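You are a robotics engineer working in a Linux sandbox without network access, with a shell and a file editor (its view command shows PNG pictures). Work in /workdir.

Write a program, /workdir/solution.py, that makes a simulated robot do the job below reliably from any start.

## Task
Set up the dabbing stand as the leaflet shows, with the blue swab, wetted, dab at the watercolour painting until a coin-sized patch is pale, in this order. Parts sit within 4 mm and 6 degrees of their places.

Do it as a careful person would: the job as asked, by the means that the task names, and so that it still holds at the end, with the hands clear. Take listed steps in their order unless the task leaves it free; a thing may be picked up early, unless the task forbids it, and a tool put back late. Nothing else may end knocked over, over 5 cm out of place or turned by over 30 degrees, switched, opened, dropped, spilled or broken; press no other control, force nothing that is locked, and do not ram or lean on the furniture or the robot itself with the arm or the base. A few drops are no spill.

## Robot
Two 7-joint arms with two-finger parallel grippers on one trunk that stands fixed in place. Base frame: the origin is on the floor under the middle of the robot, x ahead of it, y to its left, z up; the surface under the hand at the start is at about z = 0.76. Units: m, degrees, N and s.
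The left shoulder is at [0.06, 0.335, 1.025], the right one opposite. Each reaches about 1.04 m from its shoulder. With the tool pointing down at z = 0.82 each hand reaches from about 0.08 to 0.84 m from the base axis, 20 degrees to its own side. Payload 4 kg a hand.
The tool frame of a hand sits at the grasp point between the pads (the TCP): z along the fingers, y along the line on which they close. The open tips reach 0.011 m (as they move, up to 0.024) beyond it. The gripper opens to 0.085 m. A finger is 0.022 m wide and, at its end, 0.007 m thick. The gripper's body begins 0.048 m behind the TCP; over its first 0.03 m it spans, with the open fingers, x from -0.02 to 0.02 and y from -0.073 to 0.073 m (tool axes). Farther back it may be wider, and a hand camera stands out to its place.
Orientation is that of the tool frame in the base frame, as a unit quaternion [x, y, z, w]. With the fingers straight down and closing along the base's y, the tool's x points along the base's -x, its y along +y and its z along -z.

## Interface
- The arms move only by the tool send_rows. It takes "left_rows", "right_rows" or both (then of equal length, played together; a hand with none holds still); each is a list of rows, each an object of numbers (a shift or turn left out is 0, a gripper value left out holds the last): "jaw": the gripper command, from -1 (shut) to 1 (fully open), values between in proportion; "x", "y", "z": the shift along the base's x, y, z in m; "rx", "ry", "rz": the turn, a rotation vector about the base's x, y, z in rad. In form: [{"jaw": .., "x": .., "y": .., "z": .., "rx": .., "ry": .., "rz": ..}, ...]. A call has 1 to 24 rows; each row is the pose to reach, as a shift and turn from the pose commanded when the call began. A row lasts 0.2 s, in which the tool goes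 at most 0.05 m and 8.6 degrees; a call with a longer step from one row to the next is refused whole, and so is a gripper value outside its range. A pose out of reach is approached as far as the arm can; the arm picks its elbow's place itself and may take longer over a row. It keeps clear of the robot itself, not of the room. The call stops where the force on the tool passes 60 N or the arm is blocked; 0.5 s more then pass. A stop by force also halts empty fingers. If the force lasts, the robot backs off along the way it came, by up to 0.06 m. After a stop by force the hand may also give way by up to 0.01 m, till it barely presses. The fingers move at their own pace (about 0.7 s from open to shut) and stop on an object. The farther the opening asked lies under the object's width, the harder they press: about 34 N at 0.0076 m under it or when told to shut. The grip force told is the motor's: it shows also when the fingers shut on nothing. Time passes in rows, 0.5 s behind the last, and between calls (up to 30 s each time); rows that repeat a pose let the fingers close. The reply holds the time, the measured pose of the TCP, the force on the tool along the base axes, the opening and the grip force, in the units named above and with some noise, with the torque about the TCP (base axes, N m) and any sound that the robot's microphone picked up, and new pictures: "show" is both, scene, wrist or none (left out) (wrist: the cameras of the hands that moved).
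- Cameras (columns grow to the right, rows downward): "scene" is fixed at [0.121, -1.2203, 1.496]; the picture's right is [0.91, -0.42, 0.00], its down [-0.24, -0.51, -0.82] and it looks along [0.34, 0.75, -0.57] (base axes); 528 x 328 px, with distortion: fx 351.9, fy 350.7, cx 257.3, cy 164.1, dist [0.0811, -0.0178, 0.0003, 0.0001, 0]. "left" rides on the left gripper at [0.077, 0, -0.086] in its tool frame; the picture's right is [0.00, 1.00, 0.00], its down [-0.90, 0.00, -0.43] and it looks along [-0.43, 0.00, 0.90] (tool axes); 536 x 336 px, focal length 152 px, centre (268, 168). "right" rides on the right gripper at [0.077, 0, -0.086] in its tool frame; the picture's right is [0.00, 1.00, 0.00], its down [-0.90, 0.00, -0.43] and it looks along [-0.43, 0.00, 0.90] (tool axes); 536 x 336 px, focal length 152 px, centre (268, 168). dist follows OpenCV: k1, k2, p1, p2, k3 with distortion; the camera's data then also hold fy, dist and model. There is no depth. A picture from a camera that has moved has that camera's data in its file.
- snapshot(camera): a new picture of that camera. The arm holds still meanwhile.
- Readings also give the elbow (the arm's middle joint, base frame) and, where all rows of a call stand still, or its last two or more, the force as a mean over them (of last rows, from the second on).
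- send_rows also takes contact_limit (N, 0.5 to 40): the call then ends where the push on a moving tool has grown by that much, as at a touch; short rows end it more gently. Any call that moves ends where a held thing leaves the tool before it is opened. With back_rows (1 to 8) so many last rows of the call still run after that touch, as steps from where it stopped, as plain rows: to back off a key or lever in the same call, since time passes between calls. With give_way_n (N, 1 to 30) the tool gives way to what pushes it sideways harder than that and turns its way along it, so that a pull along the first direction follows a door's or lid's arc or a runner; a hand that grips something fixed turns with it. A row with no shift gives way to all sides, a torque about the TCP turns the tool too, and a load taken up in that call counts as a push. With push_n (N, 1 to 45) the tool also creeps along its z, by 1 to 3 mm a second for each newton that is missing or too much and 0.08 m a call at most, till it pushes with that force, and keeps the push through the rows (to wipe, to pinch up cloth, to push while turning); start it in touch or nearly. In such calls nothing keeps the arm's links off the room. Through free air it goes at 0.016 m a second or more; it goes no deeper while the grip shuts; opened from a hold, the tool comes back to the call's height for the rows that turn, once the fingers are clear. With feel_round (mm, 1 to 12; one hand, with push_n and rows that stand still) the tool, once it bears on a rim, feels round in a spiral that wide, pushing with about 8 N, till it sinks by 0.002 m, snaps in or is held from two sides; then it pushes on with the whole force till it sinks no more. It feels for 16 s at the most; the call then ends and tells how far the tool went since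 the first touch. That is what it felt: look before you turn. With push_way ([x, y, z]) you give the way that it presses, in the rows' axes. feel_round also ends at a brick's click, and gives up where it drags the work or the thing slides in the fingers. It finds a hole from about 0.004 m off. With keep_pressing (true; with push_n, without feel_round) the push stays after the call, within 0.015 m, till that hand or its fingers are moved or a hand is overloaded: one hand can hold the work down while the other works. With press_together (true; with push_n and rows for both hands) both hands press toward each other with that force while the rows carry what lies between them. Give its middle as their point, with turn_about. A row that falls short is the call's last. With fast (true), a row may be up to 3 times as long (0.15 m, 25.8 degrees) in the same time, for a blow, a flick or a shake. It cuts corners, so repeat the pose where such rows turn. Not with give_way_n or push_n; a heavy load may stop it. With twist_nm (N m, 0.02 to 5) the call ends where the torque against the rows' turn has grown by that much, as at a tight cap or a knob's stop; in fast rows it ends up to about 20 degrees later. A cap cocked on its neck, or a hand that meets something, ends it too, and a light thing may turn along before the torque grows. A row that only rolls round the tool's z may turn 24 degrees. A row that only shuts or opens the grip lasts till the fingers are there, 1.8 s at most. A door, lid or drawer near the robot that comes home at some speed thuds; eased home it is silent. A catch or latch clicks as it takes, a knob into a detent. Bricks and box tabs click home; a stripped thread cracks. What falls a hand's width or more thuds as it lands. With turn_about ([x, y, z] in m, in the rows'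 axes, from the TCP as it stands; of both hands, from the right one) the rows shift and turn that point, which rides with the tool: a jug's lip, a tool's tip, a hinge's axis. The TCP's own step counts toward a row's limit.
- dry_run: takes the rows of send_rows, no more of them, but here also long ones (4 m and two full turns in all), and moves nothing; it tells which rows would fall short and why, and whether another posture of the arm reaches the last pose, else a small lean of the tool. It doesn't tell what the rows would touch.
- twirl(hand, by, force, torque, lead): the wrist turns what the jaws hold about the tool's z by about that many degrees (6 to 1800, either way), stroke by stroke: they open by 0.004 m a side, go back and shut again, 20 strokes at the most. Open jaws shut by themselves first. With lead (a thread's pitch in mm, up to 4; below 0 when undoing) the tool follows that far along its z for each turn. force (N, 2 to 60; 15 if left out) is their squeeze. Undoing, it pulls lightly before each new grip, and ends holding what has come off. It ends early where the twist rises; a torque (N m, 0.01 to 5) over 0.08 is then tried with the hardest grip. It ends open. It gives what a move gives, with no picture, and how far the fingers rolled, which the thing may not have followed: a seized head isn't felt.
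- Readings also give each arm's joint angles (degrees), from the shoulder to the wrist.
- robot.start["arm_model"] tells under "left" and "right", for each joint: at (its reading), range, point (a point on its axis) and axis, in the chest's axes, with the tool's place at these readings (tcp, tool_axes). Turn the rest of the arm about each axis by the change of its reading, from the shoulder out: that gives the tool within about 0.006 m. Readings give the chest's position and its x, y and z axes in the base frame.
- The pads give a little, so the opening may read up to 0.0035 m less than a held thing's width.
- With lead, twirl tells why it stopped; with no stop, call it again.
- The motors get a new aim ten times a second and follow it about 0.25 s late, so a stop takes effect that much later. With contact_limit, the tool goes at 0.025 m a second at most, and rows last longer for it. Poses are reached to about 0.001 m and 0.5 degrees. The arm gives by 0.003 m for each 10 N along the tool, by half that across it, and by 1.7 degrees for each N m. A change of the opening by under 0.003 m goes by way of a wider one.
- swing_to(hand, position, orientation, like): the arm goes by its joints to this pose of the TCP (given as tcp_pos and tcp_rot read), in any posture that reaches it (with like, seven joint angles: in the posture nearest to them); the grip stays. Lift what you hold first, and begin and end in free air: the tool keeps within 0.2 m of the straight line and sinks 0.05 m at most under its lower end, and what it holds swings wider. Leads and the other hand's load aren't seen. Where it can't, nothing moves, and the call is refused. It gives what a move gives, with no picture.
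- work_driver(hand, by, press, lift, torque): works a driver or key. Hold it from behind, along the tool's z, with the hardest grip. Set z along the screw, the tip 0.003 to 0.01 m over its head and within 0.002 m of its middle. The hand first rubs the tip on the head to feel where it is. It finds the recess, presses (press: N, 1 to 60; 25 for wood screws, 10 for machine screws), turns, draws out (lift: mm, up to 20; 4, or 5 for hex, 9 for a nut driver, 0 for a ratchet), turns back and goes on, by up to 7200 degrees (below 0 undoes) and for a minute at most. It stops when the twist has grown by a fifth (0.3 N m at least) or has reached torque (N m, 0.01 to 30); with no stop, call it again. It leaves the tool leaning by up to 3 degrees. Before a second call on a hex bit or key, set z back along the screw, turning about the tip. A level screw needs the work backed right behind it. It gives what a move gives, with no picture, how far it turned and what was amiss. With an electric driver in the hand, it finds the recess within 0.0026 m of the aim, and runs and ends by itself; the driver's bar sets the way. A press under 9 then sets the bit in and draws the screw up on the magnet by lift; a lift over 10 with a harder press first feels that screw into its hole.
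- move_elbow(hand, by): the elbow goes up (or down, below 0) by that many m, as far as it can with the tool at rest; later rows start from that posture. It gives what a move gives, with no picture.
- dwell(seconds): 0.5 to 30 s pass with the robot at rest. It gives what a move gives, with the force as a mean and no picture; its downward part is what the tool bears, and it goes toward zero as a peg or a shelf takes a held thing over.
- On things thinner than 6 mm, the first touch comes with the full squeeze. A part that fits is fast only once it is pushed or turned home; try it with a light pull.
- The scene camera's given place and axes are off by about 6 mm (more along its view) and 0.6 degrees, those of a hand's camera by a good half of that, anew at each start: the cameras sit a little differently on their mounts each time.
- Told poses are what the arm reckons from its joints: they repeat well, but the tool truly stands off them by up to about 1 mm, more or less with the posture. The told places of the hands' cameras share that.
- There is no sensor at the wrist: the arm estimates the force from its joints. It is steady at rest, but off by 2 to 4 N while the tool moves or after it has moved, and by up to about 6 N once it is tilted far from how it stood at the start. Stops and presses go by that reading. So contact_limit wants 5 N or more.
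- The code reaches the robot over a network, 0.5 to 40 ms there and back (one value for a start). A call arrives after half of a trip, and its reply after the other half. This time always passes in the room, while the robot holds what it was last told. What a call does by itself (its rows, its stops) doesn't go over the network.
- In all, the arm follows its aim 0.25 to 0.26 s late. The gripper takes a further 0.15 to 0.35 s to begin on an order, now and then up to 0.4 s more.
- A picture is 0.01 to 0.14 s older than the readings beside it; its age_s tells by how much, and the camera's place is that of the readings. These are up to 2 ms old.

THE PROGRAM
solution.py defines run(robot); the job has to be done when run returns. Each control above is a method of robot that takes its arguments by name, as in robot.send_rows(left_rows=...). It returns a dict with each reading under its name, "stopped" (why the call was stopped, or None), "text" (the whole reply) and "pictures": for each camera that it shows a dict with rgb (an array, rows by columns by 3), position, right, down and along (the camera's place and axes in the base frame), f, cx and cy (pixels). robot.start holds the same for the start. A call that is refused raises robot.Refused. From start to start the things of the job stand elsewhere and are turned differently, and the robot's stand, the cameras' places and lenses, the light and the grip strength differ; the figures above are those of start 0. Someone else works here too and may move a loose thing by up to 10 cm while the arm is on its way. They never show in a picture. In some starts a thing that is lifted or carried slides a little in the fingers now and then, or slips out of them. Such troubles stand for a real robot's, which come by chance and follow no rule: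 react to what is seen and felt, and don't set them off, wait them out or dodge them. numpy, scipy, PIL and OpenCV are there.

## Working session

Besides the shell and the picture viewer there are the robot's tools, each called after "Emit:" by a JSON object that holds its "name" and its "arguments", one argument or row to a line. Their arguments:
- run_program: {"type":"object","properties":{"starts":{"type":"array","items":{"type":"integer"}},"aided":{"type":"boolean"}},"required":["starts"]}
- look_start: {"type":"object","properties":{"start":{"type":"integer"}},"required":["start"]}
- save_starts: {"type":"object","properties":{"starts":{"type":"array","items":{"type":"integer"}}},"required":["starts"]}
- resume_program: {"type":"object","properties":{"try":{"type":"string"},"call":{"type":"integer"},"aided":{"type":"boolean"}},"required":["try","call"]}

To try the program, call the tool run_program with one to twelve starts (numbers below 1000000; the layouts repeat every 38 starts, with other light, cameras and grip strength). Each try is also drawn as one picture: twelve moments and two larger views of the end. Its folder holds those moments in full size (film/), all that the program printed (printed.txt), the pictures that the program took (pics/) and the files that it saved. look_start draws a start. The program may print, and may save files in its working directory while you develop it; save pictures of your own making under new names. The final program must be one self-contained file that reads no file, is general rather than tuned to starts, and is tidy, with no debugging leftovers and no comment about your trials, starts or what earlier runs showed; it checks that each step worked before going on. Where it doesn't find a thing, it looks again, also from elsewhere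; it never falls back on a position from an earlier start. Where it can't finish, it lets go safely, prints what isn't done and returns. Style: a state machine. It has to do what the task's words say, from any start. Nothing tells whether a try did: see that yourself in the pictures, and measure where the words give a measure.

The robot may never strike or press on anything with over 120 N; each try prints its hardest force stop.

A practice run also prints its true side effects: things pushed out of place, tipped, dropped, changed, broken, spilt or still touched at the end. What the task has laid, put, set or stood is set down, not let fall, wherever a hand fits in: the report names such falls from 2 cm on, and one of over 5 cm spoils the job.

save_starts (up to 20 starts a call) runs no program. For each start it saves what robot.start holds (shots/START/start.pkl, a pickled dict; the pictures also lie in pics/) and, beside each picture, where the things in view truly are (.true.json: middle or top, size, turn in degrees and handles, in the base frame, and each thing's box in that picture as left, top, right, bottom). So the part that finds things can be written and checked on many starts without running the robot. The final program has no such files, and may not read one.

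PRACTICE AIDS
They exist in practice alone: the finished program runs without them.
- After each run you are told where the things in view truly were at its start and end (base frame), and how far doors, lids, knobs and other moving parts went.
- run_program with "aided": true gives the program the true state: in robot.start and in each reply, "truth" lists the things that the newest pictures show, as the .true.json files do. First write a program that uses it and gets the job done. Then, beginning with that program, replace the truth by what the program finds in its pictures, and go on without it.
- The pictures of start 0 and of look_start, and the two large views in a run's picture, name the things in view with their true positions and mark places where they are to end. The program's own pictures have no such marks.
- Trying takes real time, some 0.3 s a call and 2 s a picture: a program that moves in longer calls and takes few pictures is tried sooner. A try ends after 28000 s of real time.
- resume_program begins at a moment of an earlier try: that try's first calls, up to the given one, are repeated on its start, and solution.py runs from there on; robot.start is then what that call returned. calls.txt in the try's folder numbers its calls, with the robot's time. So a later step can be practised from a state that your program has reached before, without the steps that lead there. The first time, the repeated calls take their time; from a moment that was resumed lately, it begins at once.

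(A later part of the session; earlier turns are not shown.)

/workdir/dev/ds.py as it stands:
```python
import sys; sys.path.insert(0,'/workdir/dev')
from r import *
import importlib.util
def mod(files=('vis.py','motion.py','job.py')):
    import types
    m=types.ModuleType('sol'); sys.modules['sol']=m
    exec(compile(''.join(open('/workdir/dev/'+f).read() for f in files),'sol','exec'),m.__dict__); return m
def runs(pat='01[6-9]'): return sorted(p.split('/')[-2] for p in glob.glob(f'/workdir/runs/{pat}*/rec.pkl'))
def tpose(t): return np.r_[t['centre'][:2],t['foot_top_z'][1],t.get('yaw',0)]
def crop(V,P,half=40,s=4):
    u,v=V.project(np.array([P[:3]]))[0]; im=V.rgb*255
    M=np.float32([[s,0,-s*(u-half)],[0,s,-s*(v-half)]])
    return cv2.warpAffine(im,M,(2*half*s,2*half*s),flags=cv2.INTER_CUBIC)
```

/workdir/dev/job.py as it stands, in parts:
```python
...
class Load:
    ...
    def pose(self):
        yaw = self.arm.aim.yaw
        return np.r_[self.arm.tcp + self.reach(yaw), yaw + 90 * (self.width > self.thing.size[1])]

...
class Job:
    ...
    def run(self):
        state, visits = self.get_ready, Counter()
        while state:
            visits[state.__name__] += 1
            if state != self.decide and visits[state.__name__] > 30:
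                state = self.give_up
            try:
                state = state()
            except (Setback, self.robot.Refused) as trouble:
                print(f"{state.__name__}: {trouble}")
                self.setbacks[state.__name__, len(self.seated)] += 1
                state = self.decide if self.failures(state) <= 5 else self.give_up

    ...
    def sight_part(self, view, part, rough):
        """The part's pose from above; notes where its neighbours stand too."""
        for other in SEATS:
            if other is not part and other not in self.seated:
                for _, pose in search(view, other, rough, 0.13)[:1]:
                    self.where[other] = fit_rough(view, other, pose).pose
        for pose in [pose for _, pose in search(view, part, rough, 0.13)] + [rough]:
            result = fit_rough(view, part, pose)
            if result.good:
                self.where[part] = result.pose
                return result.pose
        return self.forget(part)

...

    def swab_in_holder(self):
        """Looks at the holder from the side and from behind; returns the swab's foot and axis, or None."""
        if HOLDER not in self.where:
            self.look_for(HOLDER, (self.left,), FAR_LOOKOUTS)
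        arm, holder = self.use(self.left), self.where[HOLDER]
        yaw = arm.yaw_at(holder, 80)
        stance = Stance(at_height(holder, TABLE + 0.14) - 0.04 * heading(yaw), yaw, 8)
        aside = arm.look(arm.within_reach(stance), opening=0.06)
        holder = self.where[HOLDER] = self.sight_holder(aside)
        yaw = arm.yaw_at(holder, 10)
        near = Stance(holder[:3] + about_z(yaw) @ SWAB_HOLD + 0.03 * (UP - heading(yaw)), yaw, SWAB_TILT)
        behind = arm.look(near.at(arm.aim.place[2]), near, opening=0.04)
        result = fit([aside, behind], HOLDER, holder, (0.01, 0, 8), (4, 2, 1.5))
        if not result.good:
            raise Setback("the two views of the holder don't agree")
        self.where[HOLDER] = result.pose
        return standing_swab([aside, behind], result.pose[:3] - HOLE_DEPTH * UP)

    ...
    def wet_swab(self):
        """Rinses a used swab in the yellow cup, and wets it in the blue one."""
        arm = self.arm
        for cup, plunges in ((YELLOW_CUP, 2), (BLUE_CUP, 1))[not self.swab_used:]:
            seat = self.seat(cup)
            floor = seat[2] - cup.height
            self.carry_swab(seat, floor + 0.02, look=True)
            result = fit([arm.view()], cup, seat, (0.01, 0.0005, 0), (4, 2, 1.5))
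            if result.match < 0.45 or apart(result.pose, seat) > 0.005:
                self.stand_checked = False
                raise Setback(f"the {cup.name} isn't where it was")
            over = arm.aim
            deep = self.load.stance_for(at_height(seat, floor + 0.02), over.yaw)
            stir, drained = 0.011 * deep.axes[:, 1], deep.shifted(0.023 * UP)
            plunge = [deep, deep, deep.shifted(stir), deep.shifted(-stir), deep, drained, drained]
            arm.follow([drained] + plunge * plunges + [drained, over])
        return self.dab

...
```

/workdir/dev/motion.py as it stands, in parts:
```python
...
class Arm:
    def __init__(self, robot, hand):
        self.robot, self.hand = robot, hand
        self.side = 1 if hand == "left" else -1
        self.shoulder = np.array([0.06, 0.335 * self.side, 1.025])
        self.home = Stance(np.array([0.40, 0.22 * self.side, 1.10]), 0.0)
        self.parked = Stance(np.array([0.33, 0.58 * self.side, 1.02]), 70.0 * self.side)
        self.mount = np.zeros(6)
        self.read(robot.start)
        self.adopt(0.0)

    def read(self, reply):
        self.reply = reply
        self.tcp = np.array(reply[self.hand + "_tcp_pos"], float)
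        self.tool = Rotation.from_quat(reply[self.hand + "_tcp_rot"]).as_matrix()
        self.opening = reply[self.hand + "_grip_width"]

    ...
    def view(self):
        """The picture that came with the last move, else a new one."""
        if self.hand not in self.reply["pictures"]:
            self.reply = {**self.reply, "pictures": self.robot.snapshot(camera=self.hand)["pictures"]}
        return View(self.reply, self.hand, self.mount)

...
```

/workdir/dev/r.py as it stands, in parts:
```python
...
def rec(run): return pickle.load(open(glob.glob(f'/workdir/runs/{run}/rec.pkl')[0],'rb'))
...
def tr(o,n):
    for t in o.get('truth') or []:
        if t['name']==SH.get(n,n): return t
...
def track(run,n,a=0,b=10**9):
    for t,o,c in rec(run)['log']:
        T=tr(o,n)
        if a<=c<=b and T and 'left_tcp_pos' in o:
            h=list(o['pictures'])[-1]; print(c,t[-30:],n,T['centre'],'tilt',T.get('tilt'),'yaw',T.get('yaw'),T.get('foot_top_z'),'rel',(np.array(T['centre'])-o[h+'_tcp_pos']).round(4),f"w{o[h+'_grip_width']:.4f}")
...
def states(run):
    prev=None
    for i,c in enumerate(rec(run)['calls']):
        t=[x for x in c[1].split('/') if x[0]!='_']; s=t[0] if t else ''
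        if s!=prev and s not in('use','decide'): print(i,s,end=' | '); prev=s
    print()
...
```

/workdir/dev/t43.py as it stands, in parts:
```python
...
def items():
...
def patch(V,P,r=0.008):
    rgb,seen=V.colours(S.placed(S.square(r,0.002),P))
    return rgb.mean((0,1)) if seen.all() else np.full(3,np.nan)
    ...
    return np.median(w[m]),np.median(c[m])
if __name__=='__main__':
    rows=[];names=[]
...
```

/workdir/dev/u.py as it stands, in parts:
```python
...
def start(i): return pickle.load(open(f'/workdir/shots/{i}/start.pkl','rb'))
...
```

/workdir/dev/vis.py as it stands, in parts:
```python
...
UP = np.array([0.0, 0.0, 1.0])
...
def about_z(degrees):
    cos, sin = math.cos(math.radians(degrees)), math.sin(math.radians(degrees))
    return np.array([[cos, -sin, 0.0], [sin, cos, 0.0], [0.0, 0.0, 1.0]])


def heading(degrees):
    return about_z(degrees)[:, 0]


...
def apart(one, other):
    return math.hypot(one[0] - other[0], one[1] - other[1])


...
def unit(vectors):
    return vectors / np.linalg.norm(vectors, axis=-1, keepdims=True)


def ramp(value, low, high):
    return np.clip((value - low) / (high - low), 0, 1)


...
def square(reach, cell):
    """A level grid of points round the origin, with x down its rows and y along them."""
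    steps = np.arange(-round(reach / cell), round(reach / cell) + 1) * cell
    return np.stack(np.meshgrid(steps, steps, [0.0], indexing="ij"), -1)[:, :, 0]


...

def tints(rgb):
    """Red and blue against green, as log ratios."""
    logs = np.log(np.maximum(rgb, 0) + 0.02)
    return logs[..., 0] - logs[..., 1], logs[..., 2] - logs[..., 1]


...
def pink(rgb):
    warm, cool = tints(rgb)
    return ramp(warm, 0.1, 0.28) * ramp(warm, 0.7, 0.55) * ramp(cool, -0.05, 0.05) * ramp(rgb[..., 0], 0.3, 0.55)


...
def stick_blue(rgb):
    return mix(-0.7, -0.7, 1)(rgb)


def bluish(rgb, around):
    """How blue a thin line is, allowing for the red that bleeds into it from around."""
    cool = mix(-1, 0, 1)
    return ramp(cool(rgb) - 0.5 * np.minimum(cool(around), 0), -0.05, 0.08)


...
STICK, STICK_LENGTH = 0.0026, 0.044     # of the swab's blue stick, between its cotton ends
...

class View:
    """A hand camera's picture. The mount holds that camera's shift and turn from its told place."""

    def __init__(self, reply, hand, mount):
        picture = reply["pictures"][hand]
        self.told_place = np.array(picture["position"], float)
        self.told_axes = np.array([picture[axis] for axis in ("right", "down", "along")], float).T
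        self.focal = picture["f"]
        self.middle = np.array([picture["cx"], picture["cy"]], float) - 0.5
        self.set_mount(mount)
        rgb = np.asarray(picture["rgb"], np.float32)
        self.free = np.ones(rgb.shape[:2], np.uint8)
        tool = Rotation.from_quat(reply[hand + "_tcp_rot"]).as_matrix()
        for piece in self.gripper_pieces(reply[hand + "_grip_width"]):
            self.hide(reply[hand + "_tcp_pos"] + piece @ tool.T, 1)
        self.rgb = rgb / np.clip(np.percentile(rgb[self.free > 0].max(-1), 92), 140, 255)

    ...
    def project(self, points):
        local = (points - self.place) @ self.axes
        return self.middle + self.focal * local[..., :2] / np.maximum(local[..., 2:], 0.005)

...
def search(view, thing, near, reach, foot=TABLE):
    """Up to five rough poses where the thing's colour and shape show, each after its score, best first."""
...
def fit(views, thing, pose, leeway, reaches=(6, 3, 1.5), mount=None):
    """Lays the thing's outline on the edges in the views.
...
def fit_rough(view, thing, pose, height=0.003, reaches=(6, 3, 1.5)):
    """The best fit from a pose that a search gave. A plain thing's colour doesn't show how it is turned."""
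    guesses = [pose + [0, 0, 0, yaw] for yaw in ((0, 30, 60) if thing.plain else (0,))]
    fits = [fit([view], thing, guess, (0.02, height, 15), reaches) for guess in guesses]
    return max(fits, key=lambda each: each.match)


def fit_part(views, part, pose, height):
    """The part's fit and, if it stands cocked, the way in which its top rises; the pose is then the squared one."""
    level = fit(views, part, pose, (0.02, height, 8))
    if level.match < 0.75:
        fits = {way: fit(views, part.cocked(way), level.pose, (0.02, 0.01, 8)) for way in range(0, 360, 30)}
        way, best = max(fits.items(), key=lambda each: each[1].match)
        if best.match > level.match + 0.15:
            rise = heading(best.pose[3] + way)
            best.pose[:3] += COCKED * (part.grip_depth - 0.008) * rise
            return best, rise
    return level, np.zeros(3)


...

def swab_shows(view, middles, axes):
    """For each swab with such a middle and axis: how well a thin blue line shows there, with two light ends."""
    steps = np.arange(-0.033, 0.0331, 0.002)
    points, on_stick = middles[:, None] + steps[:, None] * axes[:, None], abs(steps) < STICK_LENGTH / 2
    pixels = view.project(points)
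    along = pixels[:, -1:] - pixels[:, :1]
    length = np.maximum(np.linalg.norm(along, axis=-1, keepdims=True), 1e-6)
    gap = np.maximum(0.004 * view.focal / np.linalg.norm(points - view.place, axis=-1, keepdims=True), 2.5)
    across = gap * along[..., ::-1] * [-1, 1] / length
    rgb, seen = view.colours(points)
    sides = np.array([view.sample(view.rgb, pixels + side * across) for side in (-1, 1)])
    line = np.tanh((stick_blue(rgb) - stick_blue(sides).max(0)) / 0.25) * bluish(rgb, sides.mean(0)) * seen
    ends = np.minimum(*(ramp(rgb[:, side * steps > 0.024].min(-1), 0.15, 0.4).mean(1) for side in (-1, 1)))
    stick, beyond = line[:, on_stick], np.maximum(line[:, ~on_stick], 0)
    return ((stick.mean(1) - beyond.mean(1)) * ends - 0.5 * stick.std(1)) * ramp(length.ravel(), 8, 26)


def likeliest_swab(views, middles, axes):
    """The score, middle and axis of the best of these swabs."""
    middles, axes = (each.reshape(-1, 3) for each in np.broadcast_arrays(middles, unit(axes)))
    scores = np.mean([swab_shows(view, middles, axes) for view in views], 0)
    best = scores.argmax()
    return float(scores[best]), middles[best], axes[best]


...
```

View /workdir/v/a.png

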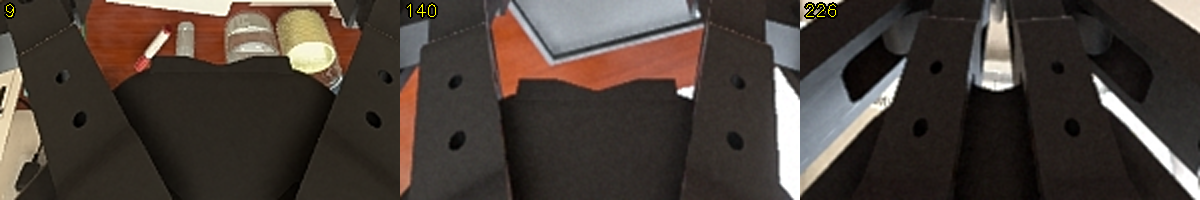

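```bash
cd /workdir/dev; python3 - <<'E'
exec(open('/dev/stdin').read()) if 0 else None
def sub(path, pairs):
    s=open(path).read()
    for a,b in pairs:
        assert s.count(a)==1,(s.count(a),a)
        s=s.replace(a,b)
    open(path,'w').write(s)
open('ed.py','w').write('''def sub(path, pairs):
    s=open(path).read()
    for a,b in pairs:
        assert s.count(a)==1,(s.count(a),a)
        s=s.replace(a,b)
    open(path,'w').write(s)
''')
sub('vis.py',[
('''class View:
    """A hand camera's picture. The mount holds that camera's shift and turn from its told place."""

    def __init__(self, reply, hand, mount):
''','''def white_balance(picture):
    """Gains for red, green and blue that give the gripper, at the foot of its camera's picture, its own colour."""
    middle = round(picture["cx"])
    gains = np.float32(GRIPPER_COLOUR) / np.float32(picture["rgb"])[-30:, middle - 32:middle + 32].mean((0, 1))
    return np.minimum(gains / gains.min(), 1.3)


class View:
    """A hand camera's picture. The mount holds that camera's shift and turn from its told place."""

    def __init__(self, reply, hand, mount, balance):
'''),
('''        rgb = np.asarray(picture["rgb"], np.float32)
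''','''        rgb = np.minimum(np.float32(picture["rgb"]) * balance, 255)
'''),
('''def tints(rgb):''','''GRIPPER_COLOUR = (42.0, 38.0, 36.5)


def tints(rgb):'''),
])
sub('motion.py',[
('''        self.mount = np.zeros(6)
''','''        self.mount, self.balance = np.zeros(6), white_balance(robot.start["pictures"][hand])
'''),
('View(self.reply, self.hand, self.mount)','View(self.reply, self.hand, self.mount, self.balance)')])
sub('job.py',[('''(0.01, 0.0005, 0), (4, 2, 1.5))
            if result.match < 0.45 or apart(result.pose, seat) > 0.005:''','''(0.01, 0, 0), (4, 2, 1.5))
            if result.match < 0.45 or apart(result.pose, seat) > 0.006:''')])
E
cat >> ds.py <<'E'
def view(S,R,o,h=None,bal=True):
    h=h or list(o['pictures'])[-1]
    return S.View(o,h,R['mount'][h],S.white_balance(R['log'][0][1]['pictures'][h]) if bal else np.float32([1,1,1]))
E
cat > t45.py <<'E'
from ds import *
from multiprocessing import Pool
def work(run):
    S=mod(); R=rec(run); out=[]
    TH={'block':S.BLOCK,'pot':S.POT,'yellow':S.YELLOW_CUP,'blue':S.BLUE_CUP,'stand':S.STAND}
    prev=None
    for t,o,c in R['log']:
        if 'get_ready' in t:
            h=list(o['pictures'])[-1]
            for n,th in TH.items():
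                T=tr(o,n)
                if not T: continue
                P=tpose(T); row=[]
                for bal in (0,1):
                    V=view(S,R,o,h,bal); th0=S.replace(th,least_score=0.1)
                    f=S.search(V,th0,V.place+0.1*S.heading(0),0.45)
                    row+=[max([s for s,p in f if S.apart(p,P)<0.025]+[0]),max([s for s,p in f if S.apart(p,P)>=0.04 and p[0]>0.235]+[0])]
                if S.apart(P,V.place+0.1*S.heading(0))<0.43: out.append((run,h[0],n,*row))
        if 'swab_in_holder' in t:
            if prev is not None and prev[1]==c-1 and tr(o,'swab') and tr(o,'holder') and S.apart(tr(o,'swab')['centre'],tr(o,'holder')['centre'])<0.01:
                row=[];row2=[]
                for bal in (0,1):
                    Vs=[view(S,R,x,'left',bal) for x in (prev[0],o)]
                    r=S.fit(Vs,S.HOLDER,tpose(tr(o,'holder')),(0.01,0,8),(4,2,1.5)); fl=r.pose[:3]-S.HOLE_DEPTH*S.UP
                    axes=S.unit(S.UP+S.square(0.26,0.0125)); row+=[S.likeliest_swab(Vs,fl+S.SWAB_PIVOT*S.UP+(0.037-S.SWAB_PIVOT)*axes,axes)[0],0]; row2+=[r.match,S.apart(r.pose,tpose(tr(o,'holder')))*1000]
                out+=[(run,'l','swab',*row),(run,'l','holder',*row2)]
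            prev=(o,c)
    return out
if __name__=='__main__':
    with Pool(2) as p: res=sum(p.map(work,runs('019')+runs('02[34]')),[])
    for n in ('block','pot','yellow','blue','stand','swab','holder'):
        A=np.array([r[3:] for r in res if r[2]==n]); print(n,len(A),'true raw',np.percentile(A[:,0],[0,5,20,50]).round(2),'bal',np.percentile(A[:,2],[0,5,20,50]).round(2),'false raw',np.percentile(A[:,1],[50,95,100]).round(2),'bal',np.percentile(A[:,3],[50,95,100]).round(2))
    for r in res:
        if abs(r[3]-r[5])>0.12: print(r[:3],np.round(r[3:],2))
E
timeout 570 python3 t45.py
```

```text
block 37 true raw [0.45 0.76 0.84 0.94] bal [0.53 0.62 0.84 0.93] false raw [0.26 0.44 0.48] bal [0.14 0.4  0.43]
pot 44 true raw [0.38 0.45 0.5  0.61] bal [0.39 0.44 0.5  0.6 ] false raw [0.2  0.33 0.48] bal [0.2  0.33 0.48]
yellow 34 true raw [0.39 0.53 0.59 0.66] bal [0.45 0.51 0.58 0.66] false raw [0.14 0.21 0.27] bal [0.14 0.23 0.27]
blue 50 true raw [0.35 0.38 0.42 0.47] bal [0.37 0.39 0.43 0.49] false raw [0.14 0.25 0.33] bal [0.15 0.26 0.32]
stand 51 true raw [0.5  0.6  0.68 0.77] bal [0.5  0.61 0.67 0.78] false raw [0.42 0.67 0.77] bal [0.43 0.67 0.77]
swab 23 true raw [0.52 0.58 0.62 0.68] bal [0.57 0.58 0.62 0.68] false raw [0. 0. 0.] bal [0. 0. 0.]
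holder 23 true raw [0.82 0.84 0.94 0.98] bal [0.82 0.85 0.94 0.98] false raw [0.68 1.63 1.82] bal [0.69 1.62 1.82]
('019_start13', 'l', 'block') [0.77 0.41 0.53 0.38]
('019_start16', 'l', 'blue') [0.38 0.19 0.5  0.19]
('023_start13', 'l', 'block') [0.78 0.4  0.56 0.36]
('023_start15', 'l', 'block') [0.77 0.33 0.64 0.33]
('023_start16', 'l', 'blue') [0.4  0.19 0.52 0.2 ]
('023_start21', 'l', 'blue') [0.44 0.   0.56 0.  ]
('024_start1031', 'r', 'block') [0.45 0.   0.97 0.14]
('024_start1049', 'l', 'blue') [0.43 0.12 0.56 0.19]
```

```bash
cd /workdir/dev; python3 - <<'E'
from ed import sub
sub('vis.py',[
('''    """Gains for red, green and blue that give the gripper, at the foot of its camera's picture, its own colour."""
    middle = round(picture["cx"])
    gains = np.float32(GRIPPER_COLOUR) / np.float32(picture["rgb"])[-30:, middle - 32:middle + 32].mean((0, 1))
    return np.minimum(gains / gains.min(), 1.3)
''','''    """Gains that take a yellow or blue cast out of a hand's camera, judged by the gripper at the picture's foot."""
    middle = round(picture["cx"])
    _, green, blue_level = np.float32(picture["rgb"])[-30:, middle - 32:middle + 32].mean((0, 1))
    return np.float32([1, 1, np.clip(GRIPPER_BLUE * green / blue_level, 0.9, 1.3)])
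'''),
('''GRIPPER_COLOUR = (42.0, 38.0, 36.5)
''','''GRIPPER_BLUE = 0.96     # of the gripper's black, as a share of its green
'''),
])
E
timeout 570 python3 t45.py; cat > t46.py <<'E'
from t43 import *
rows=[]
for name,h,o,m in items():
    if name[0]!='s': break
    V=S.View(o,h,m,S.white_balance(o['pictures'][h])); B=tr(o,'block')
    if not B: continue
    P=tpose(B); b=patch(V,P,0.006)
    if np.isnan(b).any(): continue
    f=S.search(V,S.replace(S.BLOCK,least_score=0.1),P,0.05)
    rows.append((round(max([s for s,p in f]+[0]),2),name,h,b.round(2),np.round(S.tints(b),2),round(S.apart(P,V.place),2)))
rows.sort(key=lambda r:r[0])
for r in rows[:14]: print(r)
print(len(rows))
E
python3 t46.py
```

```text
block 37 true raw [0.45 0.76 0.84 0.94] bal [0.65 0.73 0.85 0.93] false raw [0.26 0.44 0.48] bal [0.14 0.41 0.43]
pot 44 true raw [0.38 0.45 0.5  0.61] bal [0.39 0.45 0.5  0.62] false raw [0.2  0.33 0.48] bal [0.2  0.33 0.48]
yellow 34 true raw [0.39 0.53 0.59 0.66] bal [0.46 0.51 0.57 0.66] false raw [0.14 0.21 0.27] bal [0.14 0.23 0.27]
blue 50 true raw [0.35 0.38 0.42 0.47] bal [0.36 0.4  0.43 0.48] false raw [0.14 0.25 0.33] bal [0.15 0.26 0.33]
stand 51 true raw [0.5  0.6  0.68 0.77] bal [0.5  0.6  0.68 0.77] false raw [0.42 0.67 0.77] bal [0.42 0.67 0.77]
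swab 23 true raw [0.52 0.58 0.62 0.68] bal [0.55 0.58 0.62 0.68] false raw [0. 0. 0.] bal [0. 0. 0.]
holder 23 true raw [0.82 0.84 0.94 0.98] bal [0.82 0.85 0.94 0.98] false raw [0.68 1.63 1.82] bal [0.68 1.63 1.82]
('019_start13', 'l', 'block') [0.77 0.41 0.65 0.38]
('024_start1031', 'r', 'block') [0.45 0.   0.97 0.14]
('024_start1049', 'l', 'blue') [0.43 0.12 0.56 0.14]
(0.21, 's152', 'left', array([1.  , 0.88, 0.99], dtype=float32), array([0.12, 0.12], dtype=float32), 0.32)
(0.51, 's2', 'left', array([1.  , 0.72, 0.81], dtype=float32), array([0.32, 0.12], dtype=float32), 0.41)
(0.53, 's34', 'left', array([1.04, 0.81, 0.9 ], dtype=float32), array([0.25, 0.11], dtype=float32), 0.57)
(0.54, 's36', 'left', array([1.07, 0.84, 0.93], dtype=float32), array([0.24, 0.1 ], dtype=float32), 0.67)
(0.54, 's7', 'left', array([1.12, 0.91, 1.01], dtype=float32), array([0.2, 0.1], dtype=float32), 0.49)
(0.59, 's21', 'left', array([1.  , 0.79, 0.87], dtype=float32), array([0.24, 0.09], dtype=float32), 0.5)
(0.61, 's13', 'left', array([1.05, 0.81, 0.92], dtype=float32), array([0.26, 0.13], dtype=float32), 0.42)
(0.62, 's10', 'left', array([1.  , 0.77, 0.85], dtype=float32), array([0.25, 0.1 ], dtype=float32), 0.49)
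(0.65, 's35', 'left', array([1.  , 0.86, 0.92], dtype=float32), array([0.15, 0.07], dtype=float32), 0.56)
(0.66, 's15', 'left', array([1.  , 0.84, 0.94], dtype=float32), array([0.17, 0.11], dtype=float32), 0.45)
(0.66, 's29', 'left', array([0.99, 0.72, 0.8 ], dtype=float32), array([0.32, 0.11], dtype=float32), 0.5)
(0.67, 's34', 'right', array([1.  , 0.78, 0.89], dtype=float32), array([0.25, 0.13], dtype=float32), 0.13)
(0.69, 's12', 'left', array([1.07, 0.72, 0.8 ], dtype=float32), array([0.39, 0.1 ], dtype=float32), 0.39)
(0.71, 's24', 'left', array([1.03, 0.73, 0.81], dtype=float32), array([0.34, 0.1 ], dtype=float32), 0.44)
72
```

```bash
cd /workdir/dev; sed -i 's/return ramp(warm, 0.1, 0.28) \* ramp(warm, 0.7/return ramp(warm, 0.05, 0.2) * ramp(warm, 0.7/' vis.py; timeout 570 python3 t45.py | head -1; python3 t46.py | head -6;  python3 - <<'E'
from r import *
for run in ('024_start1034','024_start1044','024_start1046'):
    states(run); R=rec(run)
    for t,o,c in R['log']:
        T=tr(o,'pot')
        if c<72 and T and ('pick' in t or 'ready' in t): print(c,t[-24:],list(o['pictures']),T['centre'],[ (f[1],f[4][:2].round(3),round(f[5],2)) for f in R['fits'] if f[0]==c and f[2]=='black pot'])
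E
```

```text
block 37 true raw [0.45 0.78 0.83 0.94] bal [0.66 0.74 0.83 0.93] false raw [0.26 0.48 0.57] bal [0.18 0.46 0.49]
(0.4, 's152', 'left', array([1.  , 0.88, 0.99], dtype=float32), array([0.12, 0.12], dtype=float32), 0.32)
(0.51, 's2', 'left', array([1.  , 0.72, 0.81], dtype=float32), array([0.32, 0.12], dtype=float32), 0.41)
(0.54, 's7', 'left', array([1.12, 0.91, 1.01], dtype=float32), array([0.2, 0.1], dtype=float32), 0.49)
(0.55, 's35', 'left', array([1.  , 0.86, 0.92], dtype=float32), array([0.15, 0.07], dtype=float32), 0.56)
(0.56, 's34', 'left', array([1.04, 0.81, 0.9 ], dtype=float32), array([0.25, 0.11], dtype=float32), 0.57)
(0.64, 's15', 'left', array([1.  , 0.84, 0.94], dtype=float32), array([0.17, 0.11], dtype=float32), 0.45)
0  | 1 get_ready | 11 calibrate | 27 pick_part | 38 seat_part | 48 pick_part | 66 seat_part | 73 pick_part | 84 seat_part | 89 pick_part | 96 seat_part | 103 pick_part | 114 seat_part | 124 check_stand | 126 look_for | 128 choose_patch | 132 look_for | 136 swab_in_holder | 137 take_swab | 147 wet_swab | 150 dab | 167 wet_swab | 173 dab | 190 wet_swab | 196 dab | 215 wet_swab | 221 dab | 239 wet_swab | 245 dab | 264 wet_swab | 270 dab | 287 wet_swab | 293 dab | 310 return_swab | 320 check_stand | 322 check_patch | 326 finish | 
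5 _run_code/get_ready/look ['left'] [0.479, 0.171, 0.78] [('fit_rough', array([0.482, 0.175]), 0.93)]
9 _run_code/get_ready/look ['right'] [0.479, 0.171, 0.78] [('fit_rough', array([0.468, 0.14 ]), 0.53), ('fit_rough', array([0.481, 0.176]), 1.0)]
32 _run_code/pick_part/look ['right'] [0.479, 0.171, 0.78] [('fit_rough', array([ 0.259, -0.354]), 0.21)]
34 _run_code/pick_part/look ['right'] [0.479, 0.171, 0.78] []
36 de/pick_part/close_on/go ['right'] [0.479, 0.171, 0.78] []
37 /pick_part/close_on/grip ['right'] [0.479, 0.171, 0.78] []
49 _run_code/pick_part/look ['right'] [0.479, 0.171, 0.78] [('fit_rough', array([ 0.269, -0.353]), 0.28)]
53 /pick_part/look_for/look ['right'] [0.479, 0.171, 0.78] [('fit_rough', array([0.479, 0.171]), 1.0), ('fit_rough', array([ 0.207, -0.192]), 0.3), ('fit_rough', array([ 0.207, -0.227]), 0.35)]
57 _run_code/pick_part/look ['left'] [0.479, 0.171, 0.78] [('fit_rough', array([0.479, 0.171]), 1.0)]
59 _run_code/pick_part/look ['left'] [0.531, 0.158, 0.78] [('fit_part', array([0.48 , 0.171]), 0.0), ('fit_part', array([0.483, 0.172]), 0.0), ('fit_part', array([0.483, 0.172]), 0.0), ('fit_part', array([0.48 , 0.171]), 0.0), ('fit_part', array([0.479, 0.172]), 0.0), ('fit_part', array([0.48 , 0.171]), 0.0), ('fit_part', array([0.481, 0.171]), 0.0), ('fit_part', array([0.481, 0.171]), 0.0), ('fit_part', array([0.481, 0.171]), 0.0), ('fit_part', array([0.481, 0.172]), 0.0), ('fit_part', array([0.482, 0.172]), 0.0), ('fit_part', array([0.483, 0.172]), 0.0), ('fit_part', array([0.483, 0.172]), 0.0)]
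60 _run_code/pick_part/look ['left'] [0.531, 0.158, 0.78] [('fit_rough', array([0.531, 0.158]), 1.0)]
62 _run_code/pick_part/look ['left'] [0.531, 0.158, 0.78] [('fit_part', array([0.531, 0.158]), 1.0)]
64 de/pick_part/close_on/go ['left'] [0.531, 0.158, 0.78] [('close_on', array([0.532, 0.158]), 0.88)]
65 /pick_part/close_on/grip ['left'] [0.531, 0.158, 0.78] []
0  | 1 get_ready | 11 calibrate | 27 pick_part | 38 seat_part | 48 pick_part | 65 seat_part | 75 pick_part | 82 seat_part | 89 pick_part | 100 seat_part | 110 check_stand | 112 look_for | 114 choose_patch | 118 look_for | 122 swab_in_holder | 123 take_swab | 133 wet_swab | 136 dab | 154 wet_swab | 160 dab | 177 wet_swab | 183 dab | 200 wet_swab | 206 dab | 223 wet_swab | 229 dab | 246 wet_swab | 252 dab | 270 wet_swab | 276 dab | 293 return_swab | 303 check_stand | 305 check_patch | 309 finish | 
5 _run_code/get_ready/look ['left'] [0.267, 0.032, 0.78] [('fit_rough', array([0.266, 0.027]), 1.0), ('fit_rough', array([0.208, 0.156]), 0.33), ('fit_rough', array([0.207, 0.115]), 0.28)]
9 _run_code/get_ready/look ['right'] [0.267, 0.032, 0.78] [('fit_rough', array([0.27 , 0.032]), 1.0), ('fit_rough', array([ 0.211, -0.131]), 0.12), ('fit_rough', array([ 0.202, -0.167]), 0.17)]
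32 _run_code/pick_part/look ['right'] [0.267, 0.032, 0.78] [('fit_rough', array([ 0.193, -0.164]), 0.38)]
34 _run_code/pick_part/look ['right'] [0.267, 0.032, 0.78] []
36 de/pick_part/close_on/go ['right'] [0.267, 0.032, 0.78] []
37 /pick_part/close_on/grip ['right'] [0.267, 0.032, 0.78] []
49 _run_code/pick_part/look ['right'] [0.267, 0.032, 0.78] [('fit_rough', array([ 0.19 , -0.165]), 0.15)]
53 /pick_part/look_for/look ['right'] [0.267, 0.032, 0.78] [('fit_rough', array([0.267, 0.032]), 0.97), ('fit_rough', array([ 0.209, -0.18 ]), 0.33), ('fit_rough', array([ 0.209, -0.213]), 0.33), ('fit_rough', array([ 0.209, -0.25 ]), 0.33), ('fit_rough', array([ 0.208, -0.133]), 0.18)]
56 _run_code/pick_part/look ['right'] [0.267, 0.032, 0.78] [('fit_rough', array([0.267, 0.031]), 1.0)]
58 _run_code/pick_part/look ['right'] [0.277, 0.129, 0.78] [('fit_part', array([0.267, 0.031]), 0.05), ('fit_part', array([0.266, 0.031]), 0.03), ('fit_part', array([0.266, 0.031]), 0.05), ('fit_part', array([0.267, 0.031]), 0.03), ('fit_part', array([0.266, 0.031]), 0.03), ('fit_part', array([0.267, 0.031]), 0.03), ('fit_part', array([0.266, 0.031]), 0.03), ('fit_part', array([0.267, 0.031]), 0.03), ('fit_part', array([0.267, 0.031]), 0.05), ('fit_part', array([0.267, 0.031]), 0.05), ('fit_part', array([0.267, 0.031]), 0.05), ('fit_part', array([0.267, 0.031]), 0.05), ('fit_part', array([0.267, 0.031]), 0.03)]
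59 _run_code/pick_part/look ['right'] [0.277, 0.129, 0.78] [('fit_rough', array([0.277, 0.129]), 1.0)]
61 _run_code/pick_part/look ['right'] [0.277, 0.129, 0.78] [('fit_part', array([0.277, 0.129]), 1.0)]
63 de/pick_part/close_on/go ['right'] [0.277, 0.129, 0.78] [('close_on', array([0.277, 0.129]), 0.9)]
64 /pick_part/close_on/grip ['right'] [0.276, 0.129, 0.78] []
0  | 1 get_ready | 11 calibrate | 27 pick_part | 38 seat_part | 48 pick_part | 63 seat_part | 70 pick_part | 81 seat_part | 88 pick_part | 99 seat_part | 109 check_stand | 112 look_for | 114 choose_patch | 118 look_for | 122 swab_in_holder | 123 take_swab | 133 wet_swab | 136 dab | 154 wet_swab | 160 dab | 177 wet_swab | 183 dab | 201 wet_swab | 207 dab | 224 wet_swab | 230 dab | 247 wet_swab | 253 dab | 271 wet_swab | 277 dab | 294 return_swab | 304 check_stand | 306 check_patch | 310 finish | 
5 _run_code/get_ready/look ['left'] [0.371, 0.223, 0.78] [('fit_rough', array([0.375, 0.223]), 0.95)]
9 _run_code/get_ready/look ['right'] [0.371, 0.223, 0.78] [('fit_rough', array([0.369, 0.186]), 0.5), ('fit_rough', array([0.375, 0.228]), 1.0)]
32 _run_code/pick_part/look ['right'] [0.371, 0.223, 0.78] [('fit_rough', array([ 0.206, -0.016]), 0.0)]
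34 _run_code/pick_part/look ['right'] [0.371, 0.223, 0.78] []
36 de/pick_part/close_on/go ['right'] [0.371, 0.223, 0.78] []
37 /pick_part/close_on/grip ['right'] [0.371, 0.223, 0.78] []
49 _run_code/pick_part/look ['right'] [0.371, 0.223, 0.78] [('fit_rough', array([ 0.206, -0.016]), 0.0)]
53 /pick_part/look_for/look ['right'] [0.371, 0.223, 0.78] [('fit_rough', array([0.372, 0.223]), 1.0), ('fit_rough', array([ 0.209, -0.18 ]), 0.33), ('fit_rough', array([ 0.209, -0.217]), 0.3), ('fit_rough', array([ 0.209, -0.251]), 0.35)]
57 _run_code/pick_part/look ['left'] [0.371, 0.223, 0.78] [('fit_rough', array([0.372, 0.223]), 0.95)]
59 _run_code/pick_part/look ['left'] [0.371, 0.223, 0.78] [('fit_part', array([0.372, 0.222]), 0.95)]
61 de/pick_part/close_on/go ['left'] [0.371, 0.223, 0.78] [('close_on', array([0.373, 0.223]), 0.88)]
62 /pick_part/close_on/grip ['left'] [0.371, 0.223, 0.78] []
```

```bash
cd /workdir/dev; python3 - <<'E'
from ed import sub
sub('job.py',[('''                for _, pose in search(view, other, rough, 0.13)[:1]:
                    self.where[other] = fit_rough(view, other, pose).pose
''','''                fits = [fit_rough(view, other, pose) for _, pose in search(view, other, rough, 0.13)[:2]]
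                self.where.update((other, result.pose) for result in fits[::-1] if result.good)
''')])
from r import *
R=rec('023_start13')
print([(f[0],f[1],round(f[5],2)) for f in R['fits'] if f[0]>78 and f[1]=='pick_part'][:12])
track('024_start1027','swab',120,230)
E
python3 r.py 024_start1027 122 224 | grep -v "dry\|fit \|find_swab\|withdraw" | cut -c1-200
```

```text
[(85, 'pick_part', 0.52), (88, 'pick_part', 0.66), (94, 'pick_part', 0.57), (97, 'pick_part', 0.68), (123, 'pick_part', 0.66), (129, 'pick_part', 0.7), (135, 'pick_part', 0.68), (141, 'pick_part', 0.59), (156, 'pick_part', 0.61), (162, 'pick_part', 0.62), (168, 'pick_part', 0.66), (174, 'pick_part', 0.64)]
124 un_code/wet_swab/carry_swab/go swab [0.674, 0.237, 0.767] tilt 90 yaw 79.0 [0.763, 0.77] rel [ 0.1417  0.1535 -0.1315] w0.0000
129 er_swab/find_swab/look_at/look swab [0.674, 0.237, 0.767] tilt 90 yaw 79.0 [0.763, 0.77] rel [ 0.1294  0.1538 -0.1127] w0.0850
130 er_swab/find_swab/look_at/look swab [0.674, 0.237, 0.767] tilt 90 yaw 79.0 [0.763, 0.77] rel [ 0.0181  0.0138 -0.1126] w0.0850
131 er_swab/find_swab/look_at/look swab [0.674, 0.237, 0.767] tilt 90 yaw 79.0 [0.763, 0.77] rel [ 0.0676  0.0482 -0.1127] w0.0850
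132 er_swab/find_swab/look_at/look swab [0.674, 0.237, 0.767] tilt 90 yaw 79.0 [0.763, 0.77] rel [ 0.0176  0.0144 -0.1127] w0.0850
139 in/_run_code/recover_swab/look swab [0.674, 0.237, 0.767] tilt 90 yaw 79.0 [0.763, 0.77] rel [ 0.0153 -0.0018 -0.0866] w0.0605
150 er_swab/find_swab/look_at/look swab [0.521, 0.272, 0.762] tilt 90 yaw 167.0 [0.759, 0.766] rel [ 0.1016  0.0514 -0.118 ] w0.0850
151 er_swab/find_swab/look_at/look swab [0.521, 0.272, 0.762] tilt 90 yaw 167.0 [0.759, 0.766] rel [ 0.0206  0.0069 -0.1177] w0.0850
152 er_swab/find_swab/look_at/look swab [0.521, 0.272, 0.762] tilt 90 yaw 167.0 [0.759, 0.766] rel [ 0.0687  0.0424 -0.1179] w0.0850
153 er_swab/find_swab/look_at/look swab [0.521, 0.272, 0.762] tilt 90 yaw 167.0 [0.759, 0.766] rel [ 0.0203  0.008  -0.1179] w0.0850
160 in/_run_code/recover_swab/look swab [0.521, 0.272, 0.762] tilt 90 yaw 167.0 [0.759, 0.766] rel [-0.0042 -0.0154 -0.0874] w0.0605
171 er_swab/find_swab/look_at/look swab [0.522, 0.272, 0.762] tilt 90 yaw 167.0 [0.759, 0.766] rel [-0.0063 -0.0338 -0.1181] w0.0850
172 er_swab/find_swab/look_at/look swab [0.522, 0.272, 0.762] tilt 90 yaw 167.0 [0.759, 0.766] rel [ 0.0086  0.0003 -0.1175] w0.0850
173 er_swab/find_swab/look_at/look swab [0.522, 0.272, 0.762] tilt 90 yaw 167.0 [0.759, 0.766] rel [ 0.0564  0.0368 -0.1177] w0.0850
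174 er_swab/find_swab/look_at/look swab [0.522, 0.272, 0.762] tilt 90 yaw 167.0 [0.759, 0.766] rel [ 0.0082  0.0006 -0.1179] w0.0850
181 in/_run_code/recover_swab/look swab [0.522, 0.272, 0.762] tilt 90 yaw 167.0 [0.759, 0.766] rel [-0.0038 -0.0158 -0.087 ] w0.0605
203 er_swab/find_swab/look_at/look swab [0.501, 0.31, 0.797] tilt 180 yaw 78.0 [0.76, 0.834] rel [ 0.001  -0.0007 -0.0827] w0.0850
204 er_swab/find_swab/look_at/look swab [0.501, 0.31, 0.797] tilt 180 yaw 78.0 [0.76, 0.834] rel [-0.0117 -0.0063 -0.083 ] w0.0850
205 er_swab/find_swab/look_at/look swab [0.501, 0.31, 0.797] tilt 180 yaw 78.0 [0.76, 0.834] rel [ 0.0327  0.0351 -0.0835] w0.0850
206 er_swab/find_swab/look_at/look swab [0.501, 0.31, 0.797] tilt 180 yaw 78.0 [0.76, 0.834] rel [-0.0118 -0.0063 -0.0826] w0.0850
213 in/_run_code/recover_swab/look swab [0.501, 0.31, 0.797] tilt 180 yaw 78.0 [0.76, 0.834] rel [-0.0041  0.0103 -0.091 ] w0.0605
223 un_code/wet_swab/carry_swab/go swab [0.442, -0.101, 0.882] tilt 180 yaw -74.0 [0.845, 0.919] rel [ 0.0085 -0.0061 -0.0155] w0.0027
122 244s decide l [0.6809 0.3502 0.8481] y12 t36.0 w0.0023 F [-0. -1. -2.] {'contact_limit': 40}  
124 247s wet_swab/carry_swab/go l [0.5323 0.0835 0.8985] y-19 t35.5 w0.0000 F [ 0. -1.  0.]  13 (left hand): the held thing left the tool; the commanded pose is now the measured one 
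125 248s decide l [0.5337 0.0867 0.8982] y-18 t35.5 w0.0000 F [ 1. -1.  0.] {'contact_limit': 40}  
136 271s ver_swab/plan_swab_grasp/use/go_home l [0.4004 0.2202 1.0999] y-0 t0.1 w0.0850 F [ 0. -2.  1.]   
138 276s recover_swab/look l [0.6392 0.2373 0.9613] y158 t0.5 w0.0605 F [-1. -3.  2.]   
139 281s recover_swab/look l [0.6587 0.2388 0.8536] y171 t55.0 w0.0605 F [ 0. -0.  1.]   
140 283s recover_swab/close_on_swab/go l [0.6592 0.2387 0.8081] y171 t55.0 w0.0203 F [ 1. -2.  0.] {'contact_limit': 8}  
141 286s recover_swab/close_on_swab/go l [0.6594 0.2394 0.7866] y171 t55.1 w0.0203 F [ 2. -1.  4.] {'contact_limit': 6} 9 (left hand): the force on the tool changed by as much as was asked; the comman
142 288s recover_swab/close_on_swab/grip l [0.6585 0.2391 0.7865] y171 t55.1 w0.0027 F [ 1. -2.  3.] {'contact_limit': 40}  
143 289s recover_swab/go l [0.6582 0.2394 0.8534] y171 t55.1 w0.0027 F [-0. -2. -0.]   
144 293s recover_swab/go l [0.6587 0.2387 0.9497] y171 t0.1 w0.0027 F [ 0. -0. -0.]   
146 300s recover_swab/go_home l [0.4002 0.2206 1.1001] y-0 t0.1 w0.0000 F [ 0. -2. -0.]   
147 301s decide l [0.4002 0.2203 1.1001] y-0 t0.2 w0.0000 F [ 1. -2. -0.] {'contact_limit': 40}  
157 321s ver_swab/plan_swab_grasp/use/go_home l [0.4    0.2206 1.1002] y-0 t0.1 w0.0850 F [-0. -1. -0.]   
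159 326s recover_swab/look l [0.5253 0.2881 0.9495] y77 t55.2 w0.0605 F [-2. -3. -1.]   
160 328s recover_swab/look l [0.5252 0.2874 0.8494] y77 t55.2 w0.0605 F [-3. -1.  1.]   
161 330s recover_swab/close_on_swab/go l [0.5254 0.288  0.8048] y77 t55.2 w0.0203 F [-2. -2. -0.] {'contact_limit': 8}  
162 333s recover_swab/close_on_swab/go l [0.5252 0.2868 0.7829] y77 t55.1 w0.0203 F [-1. -1.  3.] {'contact_limit': 6} 9 (left hand): the force on the tool changed by as much as was asked; the command
163 334s recover_swab/close_on_swab/grip l [0.5252 0.2869 0.7829] y77 t55.1 w0.0027 F [-1. -1.  2.] {'contact_limit': 40}  
164 336s recover_swab/go l [0.5245 0.2877 0.85  ] y77 t55.0 w0.0000 F [-2. -1. -0.]   
165 336s recover_swab/go l [0.5244 0.2875 0.8498] y77 t55.1 w0.0000 F [ 0. -1.  0.]  2 (left hand): the held thing left the tool; the commanded pose is now the measured one 
166 337s decide l [0.5244 0.2876 0.8499] y77 t55.1 w0.0000 F [ 0. -1.  0.] {'contact_limit': 40}  
178 363s ver_swab/plan_swab_grasp/use/go_home l [0.4005 0.2201 1.1003] y0 t0.2 w0.0850 F [ 0. -1. -0.]   
180 368s recover_swab/look l [0.5259 0.2886 0.9498] y77 t54.7 w0.0605 F [-1. -0.  0.]   
181 370s recover_swab/look l [0.5258 0.2878 0.849 ] y77 t55.1 w0.0605 F [-1. -0.  1.]   
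182 372s recover_swab/close_on_swab/go l [0.5258 0.2877 0.8047] y77 t55.1 w0.0203 F [-0. -1.  2.] {'contact_limit': 8}  
183 375s recover_swab/close_on_swab/go l [0.526  0.2882 0.7828] y77 t55.1 w0.0203 F [-1. -2.  2.] {'contact_limit': 6} 9 (left hand): the force on the tool changed by as much as was asked; the command
184 376s recover_swab/close_on_swab/grip l [0.5259 0.2882 0.783 ] y77 t55.1 w0.0027 F [-1. -2.  1.] {'contact_limit': 40}  
185 378s recover_swab/go l [0.526  0.2889 0.8496] y77 t55.0 w0.0027 F [-2. -1. -1.]   
186 382s recover_swab/go l [0.526  0.289  0.9499] y77 t0.1 w0.0027 F [ 1. -1.  1.]   
188 386s recover_swab/go_home l [0.3997 0.2199 1.1   ] y-0 t0.1 w0.0027 F [-2. -2.  1.]   
189 387s decide l [0.3997 0.22   1.0996] y-0 t0.1 w0.0027 F [-2. -2.  0.] {'contact_limit': 40}  
191 388s stand_swab/use/go_home l [0.3997 0.22   1.0996] y-0 t0.1 w0.0027 F [-2. -2.  0.]   
192 snapshot
194 391s stand_swab/carry_swab/go l [0.4866 0.2955 0.898 ] y47 t34.9 w0.0027 F [ 1. -2.  1.]   
195 392s stand_swab/go l [0.486  0.2959 0.8294] y47 t34.9 w0.0027 F [-0. -2.  2.]   
196 394s stand_swab/go l [0.4869 0.2951 0.8155] y47 t34.9 w0.0027 F [ 2. -1.  1.] {'contact_limit': 6}  
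197 396s stand_swab/grip l [0.4869 0.2951 0.8155] y47 t34.9 w0.0199 F [ 2. -1.  0.] {'contact_limit': 40}  
198 398s stand_swab/go l [0.4631 0.27   0.8643] y47 t34.9 w0.0199 F [ 0. -0. -1.]   
210 424s ver_swab/plan_swab_grasp/use/go_home l [0.4006 0.2207 1.0995] y-0 t0.1 w0.0850 F [-0. -0. -0.]   
212 429s recover_swab/look l [0.5051 0.3001 0.9505] y112 t23.1 w0.0605 F [-0. -2.  1.]   
213 431s recover_swab/look l [0.5051 0.2997 0.888 ] y112 t34.8 w0.0605 F [ 2. -1.  2.]   
214 434s recover_swab/close_on_swab/go l [0.5047 0.2999 0.8423] y112 t34.8 w0.0203 F [-1. -2.  0.] {'contact_limit': 8}  
215 436s recover_swab/close_on_swab/go l [0.5053 0.3007 0.8125] y112 t34.8 w0.0203 F [-0. -1.  1.] {'contact_limit': 6}  
216 438s recover_swab/close_on_swab/grip l [0.5053 0.3007 0.8125] y112 t34.8 w0.0027 F [ 0. -2.  0.] {'contact_limit': 40}  
217 440s recover_swab/go l [0.5059 0.3004 0.8875] y112 t35.2 w0.0027 F [ 1. -0. -2.]   
218 443s recover_swab/go l [0.5049 0.2995 0.9505] y112 t0.2 w0.0027 F [-1. -2. -1.]   
220 448s recover_swab/go_home l [0.4003 0.22   1.1002] y0 t0.1 w0.0027 F [ 0. -1.  2.]   
221 448s decide l [0.4003 0.22   1.1001] y0 t0.1 w0.0027 F [ 0. -1.  2.] {'contact_limit': 40}  
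223 451s wet_swab/carry_swab/go l [ 0.4335 -0.0949  0.8975] y-39 t35.0 w0.0027 F [ 0. -2.  2.]   
224 454s wet_swab l [ 0.4334 -0.0947  0.8985] y-39 t34.9 w0.0027 F [-0. -1.  1.]   
```

```bash
cd /workdir/dev; python3 - <<'E'
from ed import sub
sub('vis.py',[
('''def swab_shows(view, middles, axes):
    """For each swab with such a middle and axis: how well a thin blue line shows there, with two light ends."""
    steps = np.arange(-0.033, 0.0331, 0.002)
    points, on_stick = middles[:, None] + steps[:, None] * axes[:, None], abs(steps) < STICK_LENGTH / 2
    pixels = view.project(points)
''','''def blue_line(view, points):
    """For each row of points: how much a thin blue line shows along it, its colours, and its length in pixels."""
    pixels = view.project(points)
'''),
('''    line = np.tanh((stick_blue(rgb) - stick_blue(sides).max(0)) / 0.25) * bluish(rgb, sides.mean(0)) * seen
''','''    line = np.tanh((stick_blue(rgb) - stick_blue(sides).max(0)) / 0.25) * bluish(rgb, sides.mean(0))
    return line * seen, rgb, length.ravel()


def swab_shows(view, middles, axes):
    """For each swab with such a middle and axis: how well a thin blue line shows there, with two light ends."""
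    steps = np.arange(-0.033, 0.0331, 0.002)
    on_stick = abs(steps) < STICK_LENGTH / 2
    line, rgb, length = blue_line(view, middles[:, None] + steps[:, None] * axes[:, None])
'''),
('ramp(length.ravel(), 8, 26)','ramp(length, 8, 26)'),
('''def likeliest_swab(''','''def stick_begins(view, foot):
    """How far over this place the stick of an upright, held swab begins; None if no stick shows."""
    heights = np.arange(-0.008, 0.026, 0.0005)
    sideways = np.arange(-0.002, 0.0021, 0.0005)[:, None, None] * view.axes[:, 0]
    line, _, _ = blue_line(view, foot + heights[:, None] * UP + sideways)
    from_here_up = np.cumsum(line.max(0)[::-1] - 0.2)[::-1]
    return heights[from_here_up.argmax()] if from_here_up.max() > 1 else None


def likeliest_swab('''),
('if level.match < 0.75:','if 0.3 < level.match < 0.75:'),
])
E
cat > t47.py <<'E'
from ds import *
S=mod(); allv=[]
for run in runs('019')+runs('020')+runs('02[34]'):
    R=rec(run); out=[]
    for t,o,c in R['log']:
        if 'left' not in o['pictures'] or 'left_tcp_pos' not in o: continue
        w=o['left_grip_width']; T=tr(o,'swab')
        if not(0.001<w<0.006) or not T or 'carry_swab' not in t: continue
        M=Rotation.from_quat(o['left_tcp_rot']).as_matrix(); yaw=np.degrees(np.arctan2(-M[0,1],M[1,1]))
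        foot=o['left_tcp_pos']-S.about_z(yaw)@S.SWAB_HOLD
        b=S.stick_begins(view(S,R,o,'left'),foot); true=(foot[2]-T['foot_top_z'][0])*1000
        e=np.nan if b is None else 15-b*1000-true; out.append(e); allv.append(e)
    if out: print(run,np.round(out,1))
print(np.nanpercentile(allv,[0,5,50,95,100]),np.isnan(allv).sum(),len(allv))
E
python3 t47.py
```

```text
019_start10 [0.4 1.  0.3]
019_start12 [1.7 1.3 0.8]
019_start13 [ 0.5 -0.5  1.7]
019_start15 [1.1 0.4 1. ]
019_start16 [-0.4 -0.2 -0.4]
019_start7 [0.6 0.2 0.7]
020_start12 [ 0.2 -0.5]
020_start13 [5.1 3.7]
020_start16 [0.1]
020_start4 [ 0.2 -0.6]
020_start6 [-0.1 -0. ]
020_start7 [1.1 0.4]
023_start10 [ 0.4  0.6  0.7  0.2  0.2  0.4 -0.6  0.6 -0.3  0.3  0.1]
023_start15 [-0.3 -0.   0.5 -0.8  0.3 -0.5  0.1 -0.2 -0.6  0.2  0.6 -0.4 -0.4  0.6]
023_start16 [-0.5 -0.1 -0.5 -0.   0.1 -0.6 -0.1 -0.1 -0.3 -0.1  0.1  0.5 -0.5 -0.3]
023_start21 [1.2 0.1 1.  0.4 1.  0.3 1.2 0.7 1.1 0.5 0.6 0.2 0.5 0.2]
023_start3 [-0.6  0.5 -0.6  0.5 -1.2  0.5 -0.9  1.   0.3  1.  -0.1  0.5 -0.8  0.8]
024_start1026 [13.5 -0.  13.4 -0.5 11.1  0.2  9.1  0.3  8.1 -0.3 -0.1 -0.1  1.3 -0.6 -0.2 -0.  -0.3  2.5  9. ]
024_start1027 [0.7 5.6 0.9 2.5 1.2 2.7 1.3 2.6 1.5 2.5 1.4 2.9 1.1 0.7]
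024_start1031 [ 0.4 -0.8  0.3 -0.1  0.1 -0.4 -0.  -1.1 -0.4 -1.3 -0.4 -1.  -0.5 -0.6]
024_start1034 [ 0.2  0.3  0.6  0.1  0.3  0.4  0.3 -0.2  0.1  0.4  0.2  0.3  0.1 -0. ]
024_start1035 [-0.5 -1.2 -1.1 -1.2 -0.5 -1.3 -0.6 -1.4 -0.7 -2.1 -0.5 -1.6 -1.3 -1.1]
024_start1040 [-0.  -0.5 -1.2 -1.2 -0.2 -0.1 -0.1 -0.9 -0.3 -0.6 -0.  -0.1 -0.5 -0. ]
024_start1043 [-0.8  0.5 -0.6  0.3 -0.5 -0.  -0.7 -0.1 -0.  -0.3 -0.4 -0.2 -0.1  0.2]
024_start1044 [-0.7 -0.2 -0.5 -1.2 -0.6 -0.7 -0.8 -0.3 -0.5 -0.7 -0.2 -0.1 -0.2 -0.8]
024_start1045 [ 0.1 -0.4  0.3  0.2  0.4 -0.   0.5 -0.2 -0.3 -0.2 -0.5 -0.1  0.3 -0.1]
024_start1046 [ 1.1 -0.6  0.5 -0.3 -0.4 -0.8 -0.7 -0.9  0.4 -0.1 -0.1 -1.  -0.1  1.7]
024_start1048 [ 2.1 -0.2  0.7  0.4  0.8  0.2  1.1  0.5  1.2  0.8  0.5  0.4  1.2  0.5]
024_start1049 [-1.4 -1.1 -0.  -1.  -1.  -0.8 -0.9 -1.  -1.1 -1.2 -1.1 -1.6 -1.4 -1.2]
[-2.1 -1.2 -0.   2.5 13.5] 0 269
```

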